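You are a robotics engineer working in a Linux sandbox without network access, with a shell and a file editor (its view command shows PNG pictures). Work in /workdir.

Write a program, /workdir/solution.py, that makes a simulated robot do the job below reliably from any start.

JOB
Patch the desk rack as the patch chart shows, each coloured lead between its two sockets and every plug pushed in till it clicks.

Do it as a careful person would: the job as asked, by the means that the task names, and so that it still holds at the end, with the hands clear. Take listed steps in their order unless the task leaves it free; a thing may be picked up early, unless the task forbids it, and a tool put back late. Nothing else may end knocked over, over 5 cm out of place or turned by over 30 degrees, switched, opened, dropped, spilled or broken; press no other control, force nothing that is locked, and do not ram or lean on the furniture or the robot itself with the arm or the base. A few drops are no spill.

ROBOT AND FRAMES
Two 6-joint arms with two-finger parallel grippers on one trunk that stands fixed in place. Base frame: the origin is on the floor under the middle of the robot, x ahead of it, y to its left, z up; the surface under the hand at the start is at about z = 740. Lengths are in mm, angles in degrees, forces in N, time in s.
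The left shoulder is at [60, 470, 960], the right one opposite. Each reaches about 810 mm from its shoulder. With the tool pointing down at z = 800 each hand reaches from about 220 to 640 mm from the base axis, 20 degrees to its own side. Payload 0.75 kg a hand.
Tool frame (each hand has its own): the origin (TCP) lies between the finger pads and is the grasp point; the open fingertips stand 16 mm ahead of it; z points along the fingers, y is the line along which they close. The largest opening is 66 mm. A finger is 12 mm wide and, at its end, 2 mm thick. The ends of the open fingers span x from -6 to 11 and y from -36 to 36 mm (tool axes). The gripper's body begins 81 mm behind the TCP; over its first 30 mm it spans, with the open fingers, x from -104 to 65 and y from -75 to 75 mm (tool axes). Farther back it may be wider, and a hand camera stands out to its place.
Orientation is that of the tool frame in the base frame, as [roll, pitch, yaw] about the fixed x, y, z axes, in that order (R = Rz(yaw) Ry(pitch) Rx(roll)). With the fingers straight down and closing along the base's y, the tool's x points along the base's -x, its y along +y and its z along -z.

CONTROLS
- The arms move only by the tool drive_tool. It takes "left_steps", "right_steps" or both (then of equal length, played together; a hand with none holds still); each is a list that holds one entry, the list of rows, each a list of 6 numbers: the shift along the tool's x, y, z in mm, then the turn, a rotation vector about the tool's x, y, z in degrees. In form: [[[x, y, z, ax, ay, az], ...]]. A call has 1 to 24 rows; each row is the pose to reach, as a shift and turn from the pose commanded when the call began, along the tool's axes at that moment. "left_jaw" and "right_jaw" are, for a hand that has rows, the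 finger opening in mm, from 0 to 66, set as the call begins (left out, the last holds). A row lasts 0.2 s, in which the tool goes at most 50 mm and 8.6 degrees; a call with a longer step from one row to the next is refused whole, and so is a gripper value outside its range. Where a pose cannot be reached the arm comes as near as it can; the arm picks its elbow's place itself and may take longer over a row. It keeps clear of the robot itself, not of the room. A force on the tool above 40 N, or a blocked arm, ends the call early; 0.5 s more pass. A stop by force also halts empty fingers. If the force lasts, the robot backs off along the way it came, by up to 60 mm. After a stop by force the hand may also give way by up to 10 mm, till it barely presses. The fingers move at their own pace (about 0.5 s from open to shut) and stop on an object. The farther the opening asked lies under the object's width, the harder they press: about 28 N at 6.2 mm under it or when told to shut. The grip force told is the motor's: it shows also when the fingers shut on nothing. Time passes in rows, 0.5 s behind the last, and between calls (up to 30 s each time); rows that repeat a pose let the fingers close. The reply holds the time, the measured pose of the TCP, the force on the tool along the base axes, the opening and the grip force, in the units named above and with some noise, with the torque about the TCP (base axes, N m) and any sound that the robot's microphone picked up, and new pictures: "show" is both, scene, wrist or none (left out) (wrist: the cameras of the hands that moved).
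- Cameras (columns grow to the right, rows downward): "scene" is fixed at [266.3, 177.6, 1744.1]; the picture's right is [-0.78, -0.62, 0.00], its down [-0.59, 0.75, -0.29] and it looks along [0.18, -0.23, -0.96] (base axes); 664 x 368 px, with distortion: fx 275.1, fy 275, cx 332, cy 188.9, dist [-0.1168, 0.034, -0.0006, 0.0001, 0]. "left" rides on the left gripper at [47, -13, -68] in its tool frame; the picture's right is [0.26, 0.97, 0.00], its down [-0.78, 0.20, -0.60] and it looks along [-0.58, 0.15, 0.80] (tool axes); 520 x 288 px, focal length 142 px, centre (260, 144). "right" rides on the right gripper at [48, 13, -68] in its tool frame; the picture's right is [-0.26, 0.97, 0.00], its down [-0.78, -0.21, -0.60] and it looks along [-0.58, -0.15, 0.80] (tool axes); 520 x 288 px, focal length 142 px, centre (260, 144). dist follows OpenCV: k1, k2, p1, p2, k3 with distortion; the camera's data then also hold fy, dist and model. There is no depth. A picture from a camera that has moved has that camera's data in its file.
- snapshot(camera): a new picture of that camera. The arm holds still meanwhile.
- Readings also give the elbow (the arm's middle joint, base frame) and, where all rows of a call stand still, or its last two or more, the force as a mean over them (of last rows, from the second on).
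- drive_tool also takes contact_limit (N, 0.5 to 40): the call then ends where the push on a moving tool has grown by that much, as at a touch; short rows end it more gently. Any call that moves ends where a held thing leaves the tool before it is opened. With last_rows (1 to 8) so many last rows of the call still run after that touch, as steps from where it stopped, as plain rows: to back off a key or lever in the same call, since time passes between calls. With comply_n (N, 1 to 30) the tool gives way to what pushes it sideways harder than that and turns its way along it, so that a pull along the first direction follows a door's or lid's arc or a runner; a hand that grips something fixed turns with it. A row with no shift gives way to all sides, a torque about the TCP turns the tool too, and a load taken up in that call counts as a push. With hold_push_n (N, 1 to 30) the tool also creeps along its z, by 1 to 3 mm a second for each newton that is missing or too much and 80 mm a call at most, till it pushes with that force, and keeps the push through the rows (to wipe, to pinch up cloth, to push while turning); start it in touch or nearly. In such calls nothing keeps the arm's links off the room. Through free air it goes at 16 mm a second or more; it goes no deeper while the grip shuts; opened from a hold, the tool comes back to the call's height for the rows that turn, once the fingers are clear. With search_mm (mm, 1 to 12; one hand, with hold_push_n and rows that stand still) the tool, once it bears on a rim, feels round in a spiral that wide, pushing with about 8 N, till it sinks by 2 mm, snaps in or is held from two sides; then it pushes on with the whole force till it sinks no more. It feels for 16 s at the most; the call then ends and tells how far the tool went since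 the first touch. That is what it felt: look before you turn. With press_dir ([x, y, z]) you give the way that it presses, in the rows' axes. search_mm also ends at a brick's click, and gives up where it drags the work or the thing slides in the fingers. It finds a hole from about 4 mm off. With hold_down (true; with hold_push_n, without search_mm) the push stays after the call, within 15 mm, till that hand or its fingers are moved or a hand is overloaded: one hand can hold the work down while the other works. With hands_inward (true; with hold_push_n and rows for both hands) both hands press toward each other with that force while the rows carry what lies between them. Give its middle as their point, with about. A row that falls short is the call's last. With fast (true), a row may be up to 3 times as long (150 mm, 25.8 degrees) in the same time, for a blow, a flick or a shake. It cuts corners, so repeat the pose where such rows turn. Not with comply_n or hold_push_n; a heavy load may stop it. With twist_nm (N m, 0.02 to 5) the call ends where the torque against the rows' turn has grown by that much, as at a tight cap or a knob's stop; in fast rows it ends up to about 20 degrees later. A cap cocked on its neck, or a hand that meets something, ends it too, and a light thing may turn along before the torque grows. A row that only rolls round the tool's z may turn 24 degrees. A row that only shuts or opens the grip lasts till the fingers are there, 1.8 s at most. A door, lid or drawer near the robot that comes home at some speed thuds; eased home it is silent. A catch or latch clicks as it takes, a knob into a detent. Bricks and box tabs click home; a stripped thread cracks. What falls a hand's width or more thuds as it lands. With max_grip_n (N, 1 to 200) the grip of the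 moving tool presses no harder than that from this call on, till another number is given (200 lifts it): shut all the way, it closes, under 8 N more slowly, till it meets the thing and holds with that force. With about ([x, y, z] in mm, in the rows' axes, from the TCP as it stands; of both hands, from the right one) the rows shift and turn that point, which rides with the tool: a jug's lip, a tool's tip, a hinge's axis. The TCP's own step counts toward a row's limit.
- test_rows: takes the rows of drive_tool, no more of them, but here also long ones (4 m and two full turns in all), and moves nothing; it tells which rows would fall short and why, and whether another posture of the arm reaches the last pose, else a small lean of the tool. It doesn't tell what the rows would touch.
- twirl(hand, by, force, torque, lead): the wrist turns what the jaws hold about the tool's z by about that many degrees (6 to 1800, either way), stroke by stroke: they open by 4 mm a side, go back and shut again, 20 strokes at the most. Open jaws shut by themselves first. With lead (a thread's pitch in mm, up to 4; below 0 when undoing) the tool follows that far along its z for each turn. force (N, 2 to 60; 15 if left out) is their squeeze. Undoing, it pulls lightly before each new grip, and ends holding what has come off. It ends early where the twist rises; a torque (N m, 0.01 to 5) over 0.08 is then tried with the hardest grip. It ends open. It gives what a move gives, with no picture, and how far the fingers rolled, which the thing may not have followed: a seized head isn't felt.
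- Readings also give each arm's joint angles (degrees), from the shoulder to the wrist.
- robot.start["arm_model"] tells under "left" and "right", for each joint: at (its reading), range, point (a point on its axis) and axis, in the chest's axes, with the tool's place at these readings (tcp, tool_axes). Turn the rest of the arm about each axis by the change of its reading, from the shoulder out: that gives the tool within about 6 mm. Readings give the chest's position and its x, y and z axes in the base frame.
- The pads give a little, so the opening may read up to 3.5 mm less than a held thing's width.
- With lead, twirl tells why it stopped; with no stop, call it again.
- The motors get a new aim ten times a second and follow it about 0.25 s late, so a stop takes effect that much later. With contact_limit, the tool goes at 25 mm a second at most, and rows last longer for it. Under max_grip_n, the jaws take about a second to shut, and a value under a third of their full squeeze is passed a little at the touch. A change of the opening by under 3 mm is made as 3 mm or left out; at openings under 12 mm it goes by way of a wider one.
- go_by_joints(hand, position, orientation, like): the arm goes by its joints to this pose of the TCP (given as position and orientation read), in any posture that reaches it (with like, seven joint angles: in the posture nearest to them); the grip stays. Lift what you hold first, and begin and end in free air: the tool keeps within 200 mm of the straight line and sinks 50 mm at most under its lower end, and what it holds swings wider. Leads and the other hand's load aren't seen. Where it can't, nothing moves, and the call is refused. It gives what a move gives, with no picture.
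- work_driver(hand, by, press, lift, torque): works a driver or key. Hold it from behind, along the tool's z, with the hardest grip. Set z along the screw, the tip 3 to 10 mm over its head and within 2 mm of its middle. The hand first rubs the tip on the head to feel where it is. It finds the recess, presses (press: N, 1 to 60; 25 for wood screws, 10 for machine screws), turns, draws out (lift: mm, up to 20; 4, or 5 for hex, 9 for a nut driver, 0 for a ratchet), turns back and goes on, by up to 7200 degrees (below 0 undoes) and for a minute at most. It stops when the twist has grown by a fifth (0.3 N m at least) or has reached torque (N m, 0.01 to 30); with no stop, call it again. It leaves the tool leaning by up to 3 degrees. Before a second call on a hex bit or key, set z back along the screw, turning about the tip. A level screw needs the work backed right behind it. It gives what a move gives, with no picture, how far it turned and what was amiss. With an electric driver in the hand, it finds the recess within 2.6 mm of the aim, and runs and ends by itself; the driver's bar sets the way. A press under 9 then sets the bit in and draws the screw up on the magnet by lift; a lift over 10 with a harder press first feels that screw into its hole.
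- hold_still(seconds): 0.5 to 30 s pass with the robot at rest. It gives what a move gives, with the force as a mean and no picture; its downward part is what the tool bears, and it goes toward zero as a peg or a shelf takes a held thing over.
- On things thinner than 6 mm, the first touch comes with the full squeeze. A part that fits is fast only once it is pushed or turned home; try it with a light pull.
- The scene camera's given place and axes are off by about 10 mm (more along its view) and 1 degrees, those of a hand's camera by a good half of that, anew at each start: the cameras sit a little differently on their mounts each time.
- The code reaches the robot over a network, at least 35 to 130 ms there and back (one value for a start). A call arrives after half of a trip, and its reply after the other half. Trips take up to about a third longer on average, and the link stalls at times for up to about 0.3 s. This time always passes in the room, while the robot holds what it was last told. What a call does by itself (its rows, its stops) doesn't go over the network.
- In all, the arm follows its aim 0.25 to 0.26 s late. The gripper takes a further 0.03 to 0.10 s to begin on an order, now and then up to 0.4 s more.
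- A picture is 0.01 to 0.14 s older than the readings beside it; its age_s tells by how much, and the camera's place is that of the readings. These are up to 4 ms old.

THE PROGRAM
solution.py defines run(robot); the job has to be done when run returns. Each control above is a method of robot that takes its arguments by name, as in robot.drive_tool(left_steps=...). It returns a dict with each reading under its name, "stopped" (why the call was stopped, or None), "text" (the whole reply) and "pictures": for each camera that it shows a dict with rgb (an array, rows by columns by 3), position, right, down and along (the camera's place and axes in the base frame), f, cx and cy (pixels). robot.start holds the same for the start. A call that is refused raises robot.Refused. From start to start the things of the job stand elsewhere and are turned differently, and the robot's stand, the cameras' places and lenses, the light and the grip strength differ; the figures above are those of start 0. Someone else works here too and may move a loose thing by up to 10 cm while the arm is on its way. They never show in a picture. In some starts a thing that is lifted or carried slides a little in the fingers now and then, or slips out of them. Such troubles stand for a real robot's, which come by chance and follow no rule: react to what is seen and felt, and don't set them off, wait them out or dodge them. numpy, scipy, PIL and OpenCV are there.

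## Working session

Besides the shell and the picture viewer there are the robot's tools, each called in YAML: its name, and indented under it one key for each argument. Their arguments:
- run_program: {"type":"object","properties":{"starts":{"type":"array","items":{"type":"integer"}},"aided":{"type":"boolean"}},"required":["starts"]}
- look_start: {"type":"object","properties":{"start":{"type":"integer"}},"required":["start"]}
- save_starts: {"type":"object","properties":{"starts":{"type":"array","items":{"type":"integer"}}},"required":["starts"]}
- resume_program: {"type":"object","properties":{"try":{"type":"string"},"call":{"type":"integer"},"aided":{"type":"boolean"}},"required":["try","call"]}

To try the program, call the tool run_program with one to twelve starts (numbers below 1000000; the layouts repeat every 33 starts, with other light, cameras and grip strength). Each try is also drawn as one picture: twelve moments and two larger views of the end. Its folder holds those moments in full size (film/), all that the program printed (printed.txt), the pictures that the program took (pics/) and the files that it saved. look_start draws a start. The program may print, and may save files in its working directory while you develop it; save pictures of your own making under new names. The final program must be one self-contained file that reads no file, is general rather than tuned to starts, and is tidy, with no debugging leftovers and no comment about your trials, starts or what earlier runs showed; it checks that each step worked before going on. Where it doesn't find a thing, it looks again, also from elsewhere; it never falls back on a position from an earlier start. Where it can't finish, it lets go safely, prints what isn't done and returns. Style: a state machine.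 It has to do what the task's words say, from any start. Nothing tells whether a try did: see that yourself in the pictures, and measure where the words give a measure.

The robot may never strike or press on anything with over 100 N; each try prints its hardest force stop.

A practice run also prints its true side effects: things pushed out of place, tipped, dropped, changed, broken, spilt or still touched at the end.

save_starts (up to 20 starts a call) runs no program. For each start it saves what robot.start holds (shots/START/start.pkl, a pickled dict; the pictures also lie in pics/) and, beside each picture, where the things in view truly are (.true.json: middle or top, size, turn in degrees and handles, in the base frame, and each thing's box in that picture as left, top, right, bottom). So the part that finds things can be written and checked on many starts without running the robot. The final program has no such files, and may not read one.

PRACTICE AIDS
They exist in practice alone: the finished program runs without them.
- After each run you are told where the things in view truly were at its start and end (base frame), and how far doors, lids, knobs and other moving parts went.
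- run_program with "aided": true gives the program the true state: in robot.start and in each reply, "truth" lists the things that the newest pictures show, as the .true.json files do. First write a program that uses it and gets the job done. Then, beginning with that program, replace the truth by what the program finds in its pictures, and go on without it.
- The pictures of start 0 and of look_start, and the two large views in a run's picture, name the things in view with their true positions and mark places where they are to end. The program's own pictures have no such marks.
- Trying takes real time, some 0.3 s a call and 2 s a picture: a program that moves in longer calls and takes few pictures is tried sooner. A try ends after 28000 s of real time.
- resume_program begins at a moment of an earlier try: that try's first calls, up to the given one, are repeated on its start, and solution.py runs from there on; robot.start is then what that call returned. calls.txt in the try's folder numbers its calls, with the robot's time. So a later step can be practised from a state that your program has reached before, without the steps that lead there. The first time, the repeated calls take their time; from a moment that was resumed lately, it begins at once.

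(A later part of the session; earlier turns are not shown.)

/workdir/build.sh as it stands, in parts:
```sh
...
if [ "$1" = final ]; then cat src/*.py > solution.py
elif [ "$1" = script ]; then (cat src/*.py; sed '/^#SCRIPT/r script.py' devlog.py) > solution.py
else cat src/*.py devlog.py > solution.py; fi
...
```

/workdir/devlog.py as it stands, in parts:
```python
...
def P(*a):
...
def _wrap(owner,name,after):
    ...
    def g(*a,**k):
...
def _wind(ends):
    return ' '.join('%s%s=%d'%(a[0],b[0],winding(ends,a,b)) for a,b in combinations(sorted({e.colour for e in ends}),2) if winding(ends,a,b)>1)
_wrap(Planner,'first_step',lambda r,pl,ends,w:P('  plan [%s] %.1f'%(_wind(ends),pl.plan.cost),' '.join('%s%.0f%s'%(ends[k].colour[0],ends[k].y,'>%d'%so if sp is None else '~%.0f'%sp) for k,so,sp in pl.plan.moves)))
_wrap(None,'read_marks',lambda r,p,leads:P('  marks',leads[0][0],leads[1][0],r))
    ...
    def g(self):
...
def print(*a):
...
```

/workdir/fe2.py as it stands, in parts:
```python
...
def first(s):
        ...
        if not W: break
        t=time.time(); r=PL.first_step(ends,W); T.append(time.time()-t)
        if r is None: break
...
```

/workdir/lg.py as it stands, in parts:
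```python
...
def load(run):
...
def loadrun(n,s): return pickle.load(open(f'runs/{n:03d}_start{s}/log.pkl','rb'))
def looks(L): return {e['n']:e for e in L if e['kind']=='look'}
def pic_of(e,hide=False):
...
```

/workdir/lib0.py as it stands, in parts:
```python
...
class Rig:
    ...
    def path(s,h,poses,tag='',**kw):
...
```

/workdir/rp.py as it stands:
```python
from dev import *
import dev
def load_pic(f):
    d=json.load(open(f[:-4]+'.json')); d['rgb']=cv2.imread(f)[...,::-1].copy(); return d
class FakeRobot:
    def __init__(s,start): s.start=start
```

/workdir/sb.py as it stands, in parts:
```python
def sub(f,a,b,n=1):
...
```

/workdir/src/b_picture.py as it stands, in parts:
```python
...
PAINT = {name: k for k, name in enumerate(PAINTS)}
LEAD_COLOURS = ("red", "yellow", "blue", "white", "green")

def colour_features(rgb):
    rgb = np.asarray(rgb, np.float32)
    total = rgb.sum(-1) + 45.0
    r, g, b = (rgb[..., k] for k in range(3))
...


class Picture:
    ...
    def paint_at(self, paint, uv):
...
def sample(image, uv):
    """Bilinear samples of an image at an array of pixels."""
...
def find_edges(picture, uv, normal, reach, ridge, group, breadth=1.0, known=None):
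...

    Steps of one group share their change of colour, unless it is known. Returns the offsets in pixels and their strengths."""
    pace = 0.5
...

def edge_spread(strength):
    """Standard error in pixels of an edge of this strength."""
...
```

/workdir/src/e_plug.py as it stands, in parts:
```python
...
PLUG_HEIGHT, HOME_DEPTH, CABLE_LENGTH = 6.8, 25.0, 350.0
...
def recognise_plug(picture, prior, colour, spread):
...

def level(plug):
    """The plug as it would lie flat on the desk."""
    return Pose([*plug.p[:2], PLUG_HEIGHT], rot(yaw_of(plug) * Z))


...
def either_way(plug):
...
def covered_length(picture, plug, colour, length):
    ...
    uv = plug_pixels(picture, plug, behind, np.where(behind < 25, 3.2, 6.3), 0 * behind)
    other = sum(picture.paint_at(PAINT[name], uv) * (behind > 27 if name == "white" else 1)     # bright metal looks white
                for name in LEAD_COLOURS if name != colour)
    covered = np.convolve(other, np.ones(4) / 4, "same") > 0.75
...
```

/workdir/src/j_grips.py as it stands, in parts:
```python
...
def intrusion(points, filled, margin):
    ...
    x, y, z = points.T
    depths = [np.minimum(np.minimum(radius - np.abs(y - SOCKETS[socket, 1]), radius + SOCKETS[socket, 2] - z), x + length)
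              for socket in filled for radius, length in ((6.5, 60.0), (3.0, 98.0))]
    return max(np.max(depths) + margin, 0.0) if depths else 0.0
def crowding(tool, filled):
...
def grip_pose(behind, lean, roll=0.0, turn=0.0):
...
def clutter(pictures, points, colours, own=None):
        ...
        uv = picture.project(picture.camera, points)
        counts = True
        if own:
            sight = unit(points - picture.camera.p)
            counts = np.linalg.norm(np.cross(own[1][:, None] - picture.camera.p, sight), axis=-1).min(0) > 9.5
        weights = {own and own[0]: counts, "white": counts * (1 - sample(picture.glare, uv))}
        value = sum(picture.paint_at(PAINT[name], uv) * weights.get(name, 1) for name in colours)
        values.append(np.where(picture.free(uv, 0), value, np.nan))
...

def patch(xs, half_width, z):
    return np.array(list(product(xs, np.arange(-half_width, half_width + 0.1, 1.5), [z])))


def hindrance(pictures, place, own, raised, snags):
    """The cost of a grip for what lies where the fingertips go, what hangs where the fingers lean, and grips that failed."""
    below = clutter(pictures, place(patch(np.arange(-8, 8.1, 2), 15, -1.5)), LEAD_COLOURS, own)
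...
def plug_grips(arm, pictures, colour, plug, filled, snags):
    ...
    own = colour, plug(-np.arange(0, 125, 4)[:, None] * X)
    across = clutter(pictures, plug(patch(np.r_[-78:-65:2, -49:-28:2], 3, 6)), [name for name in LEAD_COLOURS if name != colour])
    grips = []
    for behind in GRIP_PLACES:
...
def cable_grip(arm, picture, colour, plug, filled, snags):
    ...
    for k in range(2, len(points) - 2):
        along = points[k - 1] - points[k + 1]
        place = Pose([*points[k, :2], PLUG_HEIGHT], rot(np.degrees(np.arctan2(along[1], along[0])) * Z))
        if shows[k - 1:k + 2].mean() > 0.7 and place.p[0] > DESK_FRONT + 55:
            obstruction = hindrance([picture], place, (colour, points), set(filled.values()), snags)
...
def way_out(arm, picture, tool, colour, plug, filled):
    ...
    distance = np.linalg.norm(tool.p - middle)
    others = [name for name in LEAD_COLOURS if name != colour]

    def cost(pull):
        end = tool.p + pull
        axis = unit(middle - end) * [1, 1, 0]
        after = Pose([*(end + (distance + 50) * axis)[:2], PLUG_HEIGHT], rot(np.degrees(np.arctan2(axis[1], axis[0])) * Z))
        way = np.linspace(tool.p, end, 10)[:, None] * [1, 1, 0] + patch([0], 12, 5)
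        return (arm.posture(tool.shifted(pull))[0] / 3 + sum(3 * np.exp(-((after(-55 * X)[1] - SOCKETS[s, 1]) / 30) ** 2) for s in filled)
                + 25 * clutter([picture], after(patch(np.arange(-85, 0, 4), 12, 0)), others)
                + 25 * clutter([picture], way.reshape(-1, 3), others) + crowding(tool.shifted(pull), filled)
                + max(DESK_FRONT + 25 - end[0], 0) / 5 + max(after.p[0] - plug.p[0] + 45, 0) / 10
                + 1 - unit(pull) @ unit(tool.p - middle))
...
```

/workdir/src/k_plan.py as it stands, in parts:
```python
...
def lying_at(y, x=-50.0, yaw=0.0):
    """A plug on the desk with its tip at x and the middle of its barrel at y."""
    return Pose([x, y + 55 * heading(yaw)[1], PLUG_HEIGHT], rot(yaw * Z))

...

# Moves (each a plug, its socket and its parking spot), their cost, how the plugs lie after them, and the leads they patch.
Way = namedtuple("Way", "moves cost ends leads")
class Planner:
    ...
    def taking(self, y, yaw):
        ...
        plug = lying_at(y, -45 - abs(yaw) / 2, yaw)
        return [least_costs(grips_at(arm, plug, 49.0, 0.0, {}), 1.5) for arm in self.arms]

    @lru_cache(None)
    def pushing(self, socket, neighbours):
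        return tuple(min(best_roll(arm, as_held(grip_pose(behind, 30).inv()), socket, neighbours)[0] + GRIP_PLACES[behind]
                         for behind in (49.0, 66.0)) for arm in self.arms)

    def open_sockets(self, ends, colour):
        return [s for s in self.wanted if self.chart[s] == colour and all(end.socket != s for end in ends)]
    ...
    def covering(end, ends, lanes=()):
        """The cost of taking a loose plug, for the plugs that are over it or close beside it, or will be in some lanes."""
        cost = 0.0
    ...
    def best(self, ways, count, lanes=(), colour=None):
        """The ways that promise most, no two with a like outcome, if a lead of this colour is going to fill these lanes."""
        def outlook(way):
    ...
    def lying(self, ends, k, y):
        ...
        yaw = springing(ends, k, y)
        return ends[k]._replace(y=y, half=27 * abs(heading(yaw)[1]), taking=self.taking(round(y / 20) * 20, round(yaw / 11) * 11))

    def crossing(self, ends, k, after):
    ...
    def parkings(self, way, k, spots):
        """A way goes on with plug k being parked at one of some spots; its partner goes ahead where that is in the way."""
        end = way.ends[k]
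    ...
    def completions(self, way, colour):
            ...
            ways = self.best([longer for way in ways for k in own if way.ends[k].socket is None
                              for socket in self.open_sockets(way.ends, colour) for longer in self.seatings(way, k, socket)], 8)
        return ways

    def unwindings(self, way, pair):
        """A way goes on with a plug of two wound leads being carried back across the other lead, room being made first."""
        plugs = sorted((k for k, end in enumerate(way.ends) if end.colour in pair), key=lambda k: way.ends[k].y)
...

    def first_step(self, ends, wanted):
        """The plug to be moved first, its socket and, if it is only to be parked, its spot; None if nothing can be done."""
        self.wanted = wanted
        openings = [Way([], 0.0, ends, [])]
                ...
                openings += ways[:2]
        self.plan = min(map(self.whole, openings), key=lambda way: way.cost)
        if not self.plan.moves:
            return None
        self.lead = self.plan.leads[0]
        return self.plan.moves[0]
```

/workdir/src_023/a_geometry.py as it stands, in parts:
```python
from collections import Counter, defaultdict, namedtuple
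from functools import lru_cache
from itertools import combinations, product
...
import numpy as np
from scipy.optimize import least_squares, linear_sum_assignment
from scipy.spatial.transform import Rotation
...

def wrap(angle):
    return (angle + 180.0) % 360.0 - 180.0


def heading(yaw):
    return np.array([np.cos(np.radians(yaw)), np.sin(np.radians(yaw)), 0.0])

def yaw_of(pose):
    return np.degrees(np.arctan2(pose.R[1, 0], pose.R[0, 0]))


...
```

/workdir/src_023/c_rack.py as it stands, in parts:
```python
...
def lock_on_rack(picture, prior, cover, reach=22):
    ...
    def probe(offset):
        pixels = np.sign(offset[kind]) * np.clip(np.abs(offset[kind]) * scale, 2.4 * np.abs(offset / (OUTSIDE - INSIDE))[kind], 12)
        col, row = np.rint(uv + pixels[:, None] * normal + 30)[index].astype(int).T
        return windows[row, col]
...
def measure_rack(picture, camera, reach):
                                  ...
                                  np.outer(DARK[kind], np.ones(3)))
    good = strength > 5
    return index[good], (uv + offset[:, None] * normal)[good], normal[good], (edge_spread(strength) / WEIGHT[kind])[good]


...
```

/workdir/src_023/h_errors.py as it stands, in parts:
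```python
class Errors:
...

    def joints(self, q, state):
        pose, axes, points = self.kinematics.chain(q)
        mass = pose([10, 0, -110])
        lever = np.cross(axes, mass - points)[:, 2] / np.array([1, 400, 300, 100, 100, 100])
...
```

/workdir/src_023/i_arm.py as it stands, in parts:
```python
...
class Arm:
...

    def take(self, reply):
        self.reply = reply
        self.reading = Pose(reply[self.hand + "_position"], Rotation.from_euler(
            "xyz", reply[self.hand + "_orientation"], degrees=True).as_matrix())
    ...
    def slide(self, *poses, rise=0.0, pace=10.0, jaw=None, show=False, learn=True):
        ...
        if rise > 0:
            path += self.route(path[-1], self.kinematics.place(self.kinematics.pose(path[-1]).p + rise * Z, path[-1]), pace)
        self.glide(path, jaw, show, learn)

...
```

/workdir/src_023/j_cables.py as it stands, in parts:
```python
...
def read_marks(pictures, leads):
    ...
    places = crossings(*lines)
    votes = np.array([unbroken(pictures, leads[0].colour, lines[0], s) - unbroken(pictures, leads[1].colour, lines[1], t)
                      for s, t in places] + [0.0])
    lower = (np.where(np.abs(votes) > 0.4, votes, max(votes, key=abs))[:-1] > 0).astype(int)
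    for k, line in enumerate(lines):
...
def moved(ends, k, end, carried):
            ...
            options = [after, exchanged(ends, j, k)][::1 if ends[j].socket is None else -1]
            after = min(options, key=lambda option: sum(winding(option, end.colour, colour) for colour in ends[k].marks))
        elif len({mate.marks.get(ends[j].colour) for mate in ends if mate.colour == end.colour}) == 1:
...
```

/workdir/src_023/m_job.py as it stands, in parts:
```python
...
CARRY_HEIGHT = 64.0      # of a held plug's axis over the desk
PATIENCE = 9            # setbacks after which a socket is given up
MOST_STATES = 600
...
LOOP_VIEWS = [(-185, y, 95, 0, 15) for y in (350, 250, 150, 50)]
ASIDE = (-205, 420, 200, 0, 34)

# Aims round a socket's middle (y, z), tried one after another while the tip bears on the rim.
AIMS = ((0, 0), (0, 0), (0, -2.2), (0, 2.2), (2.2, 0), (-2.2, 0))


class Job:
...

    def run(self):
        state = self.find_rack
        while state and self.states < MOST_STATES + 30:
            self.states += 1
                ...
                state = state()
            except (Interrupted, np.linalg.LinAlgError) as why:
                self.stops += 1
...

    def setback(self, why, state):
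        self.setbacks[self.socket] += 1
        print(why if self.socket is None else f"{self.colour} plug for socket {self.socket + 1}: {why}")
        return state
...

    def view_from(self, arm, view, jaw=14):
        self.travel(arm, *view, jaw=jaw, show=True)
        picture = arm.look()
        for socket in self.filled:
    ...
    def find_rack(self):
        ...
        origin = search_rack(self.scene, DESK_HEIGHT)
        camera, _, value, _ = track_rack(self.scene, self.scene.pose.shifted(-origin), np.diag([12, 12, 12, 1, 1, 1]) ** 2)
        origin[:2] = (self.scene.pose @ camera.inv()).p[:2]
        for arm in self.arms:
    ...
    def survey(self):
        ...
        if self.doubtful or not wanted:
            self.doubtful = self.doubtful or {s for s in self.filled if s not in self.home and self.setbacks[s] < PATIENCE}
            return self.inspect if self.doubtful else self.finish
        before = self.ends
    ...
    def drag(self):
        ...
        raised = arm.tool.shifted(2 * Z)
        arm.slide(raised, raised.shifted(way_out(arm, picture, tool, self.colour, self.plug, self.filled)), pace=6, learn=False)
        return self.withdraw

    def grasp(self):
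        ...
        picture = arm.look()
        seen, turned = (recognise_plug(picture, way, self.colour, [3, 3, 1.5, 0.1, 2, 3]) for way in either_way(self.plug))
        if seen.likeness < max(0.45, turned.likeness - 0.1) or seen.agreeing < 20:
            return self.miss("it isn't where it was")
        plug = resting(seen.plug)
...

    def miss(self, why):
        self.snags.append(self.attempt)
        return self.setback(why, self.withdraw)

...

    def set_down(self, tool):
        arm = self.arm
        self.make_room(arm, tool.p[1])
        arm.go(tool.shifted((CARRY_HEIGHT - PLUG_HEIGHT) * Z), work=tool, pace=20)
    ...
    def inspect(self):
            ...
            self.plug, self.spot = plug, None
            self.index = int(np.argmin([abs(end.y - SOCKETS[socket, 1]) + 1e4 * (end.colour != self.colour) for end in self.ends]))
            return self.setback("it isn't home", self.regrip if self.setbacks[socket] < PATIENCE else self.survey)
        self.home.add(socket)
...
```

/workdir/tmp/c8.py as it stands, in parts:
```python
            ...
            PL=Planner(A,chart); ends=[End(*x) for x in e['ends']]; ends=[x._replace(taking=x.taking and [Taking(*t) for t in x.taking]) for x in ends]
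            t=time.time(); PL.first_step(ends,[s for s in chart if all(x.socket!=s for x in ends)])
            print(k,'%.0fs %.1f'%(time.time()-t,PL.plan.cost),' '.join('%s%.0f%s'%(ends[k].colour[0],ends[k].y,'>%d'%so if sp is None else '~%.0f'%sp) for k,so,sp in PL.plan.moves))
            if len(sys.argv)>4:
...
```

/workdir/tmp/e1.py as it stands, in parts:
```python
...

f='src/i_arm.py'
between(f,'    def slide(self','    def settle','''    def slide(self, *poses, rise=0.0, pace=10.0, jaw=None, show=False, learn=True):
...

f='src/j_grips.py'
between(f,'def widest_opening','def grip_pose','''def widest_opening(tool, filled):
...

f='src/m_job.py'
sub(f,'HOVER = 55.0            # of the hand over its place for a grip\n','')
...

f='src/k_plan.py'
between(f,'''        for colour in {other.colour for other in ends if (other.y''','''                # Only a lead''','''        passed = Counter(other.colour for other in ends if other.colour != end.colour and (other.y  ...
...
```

```bash
cd /workdir; python - <<'E'
from sb import *
sub('src/a_geometry.py','from collections import Counter, defaultdict, namedtuple\n','''"""Patch the desk rack as its patch chart shows.

The job is a state machine (class Job, at the end of the file):

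    find_rack > find_cameras > calibrate > read_chart > survey
    survey > approach > grasp > lift > carry > enter > push > release > withdraw > survey
    survey > inspect > finish

study_leads, drag and lay_down sort out leads that are in each other's way; clear_view, back_out, regrip, put_back
and recover mend a step that didn't work. The readings are off by millimetres and degrees, so each arm keeps learning
where its hand truly is from the rack in its own camera. Lengths are in mm, angles in degrees and forces in N.
"""
from collections import Counter, defaultdict, namedtuple
''')
sub('src/a_geometry.py','import least_squares, linear_sum','import linear_sum')
sub('src/a_geometry.py','''def wrap(angle):
    return (angle + 180.0) % 360.0 - 180.0


''','')
sub('src/a_geometry.py','''def yaw_of(pose):
    return np.degrees(np.arctan2(pose.R[1, 0], pose.R[0, 0]))
''','''def bearing(direction):
    return np.degrees(np.arctan2(direction[1], direction[0]))


def yaw_of(pose):
    return bearing(pose.R[:, 0])
''')
sub('src/b_picture.py','''    Steps of one group share their change of colour, unless it is known. Returns the offsets in pixels and their strengths."""''',
'''    Steps of one group share their change of colour, unless it is known. Returns offsets in pixels and strengths."""''')
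sub('src/b_picture.py','''def colour_features(rgb):
''','''def colour_features(rgb):
    """Redness, blueness and brightness, scaled so that a step of one is about the noise."""
''')
sub('src/c_rack.py','''        pixels = np.sign(offset[kind]) * np.clip(np.abs(offset[kind]) * scale, 2.4 * np.abs(offset / (OUTSIDE - INSIDE))[kind], 12)
''','''        least = 2.4 * np.abs(offset / (OUTSIDE - INSIDE))
        pixels = np.sign(offset[kind]) * np.clip(np.abs(offset[kind]) * scale, least[kind], 12)
''')
sub('src/c_rack.py','''    good = strength > 5
    return index[good], (uv + offset[:, None] * normal)[good], normal[good], (edge_spread(strength) / WEIGHT[kind])[good]
''','''    found, error = uv + offset[:, None] * normal, edge_spread(strength) / WEIGHT[kind]
    return [part[strength > 5] for part in (index, found, normal, error)]
''')
sub('src/e_plug.py','''    other = sum(picture.paint_at(PAINT[name], uv) * (behind > 27 if name == "white" else 1)     # bright metal looks white
''','''    off_metal = behind > 27     # bright metal looks white
    other = sum(picture.paint_at(PAINT[name], uv) * (off_metal if name == "white" else 1)
''')
sub('src/e_plug.py','''def level(plug):
    """The plug as it would lie flat on the desk."""
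    return Pose([*plug.p[:2], PLUG_HEIGHT], rot(yaw_of(plug) * Z))
''','''def on_desk(point, yaw):
    """A level frame at the height of a lying plug's axis."""
    return Pose([*point[:2], PLUG_HEIGHT], rot(yaw * Z))


def level(plug):
    """The plug as it would lie flat on the desk."""
    return on_desk(plug.p, yaw_of(plug))
''')
sub('src/i_arm.py','''            path += self.route(path[-1], self.kinematics.place(self.kinematics.pose(path[-1]).p + rise * Z, path[-1]), pace)
''','''            above = self.kinematics.pose(path[-1]).p + rise * Z
            path += self.route(path[-1], self.kinematics.place(above, path[-1]), pace)
''')
sub('src/i_arm.py','''    def take(self, reply):
''','''    def take(self, reply):
        """Keep the readings and pictures of a reply."""
''')
sub('src/h_errors.py','''    def joints(self, q, state):
''','''    def joints(self, q, state):
        """The joints' true angles at these readings."""
''')
sub('src/j_cables.py','''    votes = np.array([unbroken(pictures, leads[0].colour, lines[0], s) - unbroken(pictures, leads[1].colour, lines[1], t)
                      for s, t in places] + [0.0])
''','''    shows = [[unbroken(pictures, leads[k].colour, lines[k], place[k]) for k in (0, 1)] for place in places]
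    votes = np.array([first - second for first, second in shows] + [0.0])
''')
sub('src/j_cables.py','''sum(winding(option, end.colour, colour) for colour in ends[k].marks))''','''sum(winding(option, end.colour, name) for name in ends[k].marks))''')
sub('src/j_grips.py','''    depths = [np.minimum(np.minimum(radius - np.abs(y - SOCKETS[socket, 1]), radius + SOCKETS[socket, 2] - z), x + length)
''','''    depths = [np.min([radius - np.abs(y - SOCKETS[socket, 1]), radius + SOCKETS[socket, 2] - z, x + length], 0)
''')
sub('src/j_grips.py','''"""The cost of a grip for what lies where the fingertips go, what hangs where the fingers lean, and grips that failed."""''',
'''"""A grip's cost for what lies where the fingertips go, what hangs where the fingers lean, and failed grips."""''')
sub('src/j_grips.py','''    across = clutter(pictures, plug(patch(np.r_[-78:-65:2, -49:-28:2], 3, 6)), [name for name in LEAD_COLOURS if name != colour])
''','''    others = [name for name in LEAD_COLOURS if name != colour]
    across = clutter(pictures, plug(patch(np.r_[-78:-65:2, -49:-28:2], 3, 6)), others)
''')
sub('src/j_grips.py','''        along = points[k - 1] - points[k + 1]
        place = Pose([*points[k, :2], PLUG_HEIGHT], rot(np.degrees(np.arctan2(along[1], along[0])) * Z))
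''','''        place = on_desk(points[k], bearing(points[k - 1] - points[k + 1]))
''')
sub('src/j_grips.py','''        after = Pose([*(end + (distance + 50) * axis)[:2], PLUG_HEIGHT], rot(np.degrees(np.arctan2(axis[1], axis[0])) * Z))
''','''        after = on_desk(end + (distance + 50) * axis, bearing(axis))
''')
sub('src/j_grips.py','''        return (arm.posture(tool.shifted(pull))[0] / 3 + sum(3 * np.exp(-((after(-55 * X)[1] - SOCKETS[s, 1]) / 30) ** 2) for s in filled)
                + 25 * clutter([picture], after(patch(np.arange(-85, 0, 4), 12, 0)), others)
                + 25 * clutter([picture], way.reshape(-1, 3), others) + crowding(tool.shifted(pull), filled)
''','''        return (arm.posture(tool.shifted(pull))[0] / 3 + crowding(tool.shifted(pull), filled)
                + sum(3 * exp(-((after(-55 * X)[1] - SOCKETS[s, 1]) / 30) ** 2) for s in filled)
                + 25 * clutter([picture], after(patch(np.arange(-85, 0, 4), 12, 0)), others)
                + 25 * clutter([picture], way.reshape(-1, 3), others)
''')
sub('src/j_grips.py','''        counts = True
        if own:
            sight = unit(points - picture.camera.p)
            counts = np.linalg.norm(np.cross(own[1][:, None] - picture.camera.p, sight), axis=-1).min(0) > 9.5
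        weights = {own and own[0]: counts, "white": counts * (1 - sample(picture.glare, uv))}
''','''        weights = {"white": 1 - sample(picture.glare, uv)}
        if own:
            sight = unit(points - picture.camera.p)
            apart = np.linalg.norm(np.cross(own[1][:, None] - picture.camera.p, sight), axis=-1).min(0) > 9.5
            weights = {own[0]: apart, "white": apart * weights["white"]}
''')
sub('src/j_grips.py','''def patch(xs, half_width, z):
''','''def patch(xs, half_width, z):
    """A level grid of points."""
''')
sub('src/k_plan.py','''# Moves (each a plug, its socket and its parking spot), their cost, how the plugs lie after them, and the leads they patch.''',
'''# Moves (each a plug, its socket and its parking spot), their cost, how the plugs lie then, and the leads they patch.''')
sub('src/k_plan.py','''    return Pose([x, y + 55 * heading(yaw)[1], PLUG_HEIGHT], rot(yaw * Z))''','''    return on_desk([x, y + 55 * heading(yaw)[1]], yaw)''')
sub('src/k_plan.py','''    def pushing(self, socket, neighbours):
        return tuple(min(best_roll(arm, as_held(grip_pose(behind, 30).inv()), socket, neighbours)[0] + GRIP_PLACES[behind]
                         for behind in (49.0, 66.0)) for arm in self.arms)
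''','''    def pushing(self, socket, neighbours):
        """Each arm's cost of pushing a plug into a socket whose neighbours are filled."""
        holds = [(as_held(grip_pose(behind, 30).inv()), GRIP_PLACES[behind]) for behind in (49.0, 66.0)]
        return [min(best_roll(arm, held, socket, neighbours)[0] + cost for held, cost in holds) for arm in self.arms]
''')
sub('src/k_plan.py','''"""The cost of taking a loose plug, for the plugs that are over it or close beside it, or will be in some lanes."""''',
'''"""The cost of taking a loose plug, for plugs that are over it or close beside it, or will be in some lanes."""''')
sub('src/k_plan.py','''"""The ways that promise most, no two with a like outcome, if a lead of this colour is going to fill these lanes."""''',
'''"""The ways that promise most, no two with a like outcome, if a lead of this colour is to fill these lanes."""''')
sub('src/k_plan.py','''        return ends[k]._replace(y=y, half=27 * abs(heading(yaw)[1]), taking=self.taking(round(y / 20) * 20, round(yaw / 11) * 11))
''','''        taking = self.taking(round(y / 20) * 20, round(yaw / 11) * 11)
        return ends[k]._replace(y=y, half=27 * abs(heading(yaw)[1]), taking=taking)
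''')
sub('src/k_plan.py','''"""A way goes on with plug k being parked at one of some spots; its partner goes ahead where that is in the way."""''',
'''"""A way goes on with plug k being parked at one of some spots; its partner goes ahead if it is in the way."""''')
sub('src/k_plan.py','''                              for socket in self.open_sockets(way.ends, colour) for longer in self.seatings(way, k, socket)], 8)
''','''                              for socket in self.open_sockets(way.ends, colour)
                              for longer in self.seatings(way, k, socket)], 8)
''')
sub('src/k_plan.py','''"""A way goes on with a plug of two wound leads being carried back across the other lead, room being made first."""''',
'''"""A way goes on with a plug of two wound leads being carried back across the other, room being made first."""''')
sub('src/k_plan.py','''    def first_step(self, ends, wanted):
        """The plug to be moved first, its socket and, if it is only to be parked, its spot; None if nothing can be done."""
''','''    def plan(self, ends, wanted):
        """The best way to fill the wanted sockets; it may begin by unwinding two leads."""
''')
sub('src/k_plan.py','''        self.plan = min(map(self.whole, openings), key=lambda way: way.cost)
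        if not self.plan.moves:
            return None
        self.lead = self.plan.leads[0]
        return self.plan.moves[0]
''','''        return min(map(self.whole, openings), key=lambda way: way.cost)

    def first_step(self, ends, wanted):
        """The plug to be moved first, its socket and, if it is only to be parked, its spot; None if there is none."""
        way = self.plan(ends, wanted)
        if not way.moves:
            return None
        self.lead = way.leads[0]
        return way.moves[0]
''')
sub('src/m_job.py','''        camera, _, value, _ = track_rack(self.scene, self.scene.pose.shifted(-origin), np.diag([12, 12, 12, 1, 1, 1]) ** 2)
''','''        cover = np.diag([12, 12, 12, 1, 1, 1]) ** 2
        camera, _, value, _ = track_rack(self.scene, self.scene.pose.shifted(-origin), cover)
''')
sub('src/m_job.py','''            self.doubtful = self.doubtful or {s for s in self.filled if s not in self.home and self.setbacks[s] < PATIENCE}
''','''            self.doubtful = self.doubtful or {s for s in set(self.filled) - self.home if self.setbacks[s] < PATIENCE}
''')
sub('src/m_job.py','''        arm.slide(raised, raised.shifted(way_out(arm, picture, tool, self.colour, self.plug, self.filled)), pace=6, learn=False)
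''','''        pull = way_out(arm, picture, tool, self.colour, self.plug, self.filled)
        arm.slide(raised, raised.shifted(pull), pace=6, learn=False)
''')
sub('src/m_job.py','''        seen, turned = (recognise_plug(picture, way, self.colour, [3, 3, 1.5, 0.1, 2, 3]) for way in either_way(self.plug))
''','''        seen, turned = (recognise_plug(picture, way, self.colour, [3, 3, 1.5, 0.1, 2, 3])
                        for way in either_way(self.plug))
''')
sub('src/m_job.py','''                 for arm in self.arms
                 for x, aside, roll, cost in ((-50, 0, 10, 0), (-40, 20, 25, 1), (-65, -20, -10, 1.5), (-60, 40, 35, 2))]
''','''                 for arm, (x, aside, roll, cost) in product(self.arms, SOCKET_VIEWS)]
''')
sub('src/m_job.py','''ASIDE = (-205, 420, 200, 0, 34)
''','''ASIDE = (-205, 420, 200, 0, 34)

# Places of the TCP for looking at a plug in its socket: x, y from the socket, the tool's roll, and a cost.
SOCKET_VIEWS = ((-50, 0, 10, 0), (-40, 20, 25, 1), (-65, -20, -10, 1.5), (-60, 40, 35, 2))
''')
sub('src/m_job.py','''            self.index = int(np.argmin([abs(end.y - SOCKETS[socket, 1]) + 1e4 * (end.colour != self.colour) for end in self.ends]))
''','''            self.index = min((k for k, end in enumerate(self.ends) if end.colour == self.colour),
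                             key=lambda k: abs(self.ends[k].y - SOCKETS[socket, 1]))
''')
sub('src/m_job.py','PATIENCE = 9            #','PATIENCE = 9             #')
sub('src/m_job.py','''    def run(self):
''','''    def run(self):
        """Go from state to state; a move that is stopped, or a fit that breaks down, leads to recover."""
''')
sub('src/m_job.py','except (Interrupted, np.linalg.LinAlgError) as why:','except (Interrupted, ValueError, ArithmeticError) as why:')
sub('src/m_job.py','''    def setback(self, why, state):
''','''    def setback(self, why, state):
        """Count and tell what didn't work, and go on with that state."""
''')
sub('src/m_job.py','''    def view_from(self, arm, view, jaw=14):
''','''    def view_from(self, arm, view, jaw=14):
        """A picture from one of the places for looking, without the plugs that are in sockets."""
''')
sub('src/m_job.py','''    def set_down(self, tool):
''','''    def set_down(self, tool):
        """Bring the tool down to a pose on the desk and let go there."""
''')
sub('src/m_job.py','''    def miss(self, why):
''','''    def miss(self, why):
        """Give up a grip, and shun its place from now on."""
''')
sub('devlog.py','''_wrap(Planner,'first_step',lambda r,pl,ends,w:P('  plan [%s] %.1f'%(_wind(ends),pl.plan.cost),' '.join('%s%.0f%s'%(ends[k].colour[0],ends[k].y,'>%d'%so if sp is None else '~%.0f'%sp) for k,so,sp in pl.plan.moves)))''',
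'''_wrap(Planner,'plan',lambda r,pl,ends,w:P('  plan [%s] %.1f'%(_wind(ends),r.cost),' '.join('%s%.0f%s'%(ends[k].colour[0],ends[k].y,'>%d'%so if sp is None else '~%.0f'%sp) for k,so,sp in r.moves)))''')
E
sed -i 's/t=time.time(); r=PL.first_step(ends,W); T.append/t=time.time(); WAY=PL.plan(ends,W); r=WAY.moves[0] if WAY.moves else None; PL.lead=WAY.leads[0] if r else None; T.append/; s/PL.plan.cost/WAY.cost/; s/PL.plan.moves/WAY.moves/' fe2.py
sed -i 's/PL.first_step(ends,/WAY=PL.plan(ends,/; s/PL.plan.cost/WAY.cost/; s/PL.plan.moves/WAY.moves/' tmp/c8.py
./build.sh; grep -n -E '.{121,}' src/*.py | cut -c1-175; python tmp/c8.py 23 40 5; python fe2.py 38,39 | cut -c1-200; cat dev.py | head -8
```

```text
2525 solution.py
5 3s 31.3 b-153~27 b-153>5 b-205>9 g-336~-365 g-284>11 w1>6 w-51>10 g-336>7 y365>3 y417>4
38 o551,-11 [] w28~-54 w80>6 b-157>9 b-112>5 y279~416 y228~366 r193>1 r137>2 y366>3 y354>4 w-60~-105 g-287>11 g-234>7 w-105>10 [bg=2 bw=2 gw=2] | 19s max 6
39 o569,6 [ry=3] y306~365(3) r136>1 r132~222 y262~122 r222>2 y365>3 y116>4 w-26~-55 w26>6 b-167>9 b-116>5 g-285>11 w-55~-105 g-233>7 w-105>10 [bg=2 bw=2 gw=2] | 59s max 22
import glob,pickle,time,json,sys
for _f in sorted(glob.glob('/workdir/src/*.py')): exec(compile(open(_f).read(),_f,'exec'))
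from mont import mont
np.set_printoptions(suppress=True,precision=2,linewidth=170)
def bgr(pic,s=1):
    return cv2.resize(np.clip(pic.rgb[...,::-1],0,255).astype(np.uint8),None,fx=s,fy=s,interpolation=cv2.INTER_CUBIC)
def dots(im,uv,s,col=(255,0,255),r=1):
    for u in np.asarray(uv).reshape(-1,2):
```

```bash
cd /workdir; cat > tmp/c9.py <<'E'
import sys; sys.path.insert(0,'.')
from lg import *
st=pickle.load(open('shots/23/start.pkl','rb')); L=loadrun(23,56); K=looks(L)
a=Arm(FakeRobot(st),'left'); e=[e for e in K.values() if e['state']=='drag'][1]; a.errors=Errors(a.kinematics,e['origin'],15); a.errors.state=e['ekf']
p=pic_of(e); plug=on_desk([-59.98,74.16],-56); filled={s:c for s,c in {1:"red",3:"yellow",4:"yellow",5:"blue",9:"blue",6:"white",10:"white",7:"green",11:"green"}.items()}
t=cable_grip(a,p,'red',plug,filled,[]); print(e['n'],t.p,yaw_of(t),way_out(a,p,t,'red',plug,filled))
for n,pl in ((205,on_desk([-202.09,103.53],-83)),(209,on_desk([-226.98,140.51],-86))):
    print(n,min(g.obstruction for g in plug_grips(a,[pic_of(K[n])],'red',pl,{},[])))
E
python tmp/c9.py
```

```text
169 [-191.24  206.73   16.99] -45.10580782010674 [-23.29  86.93   0.  ]
205 3.2865347643693283
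209 0.0
```

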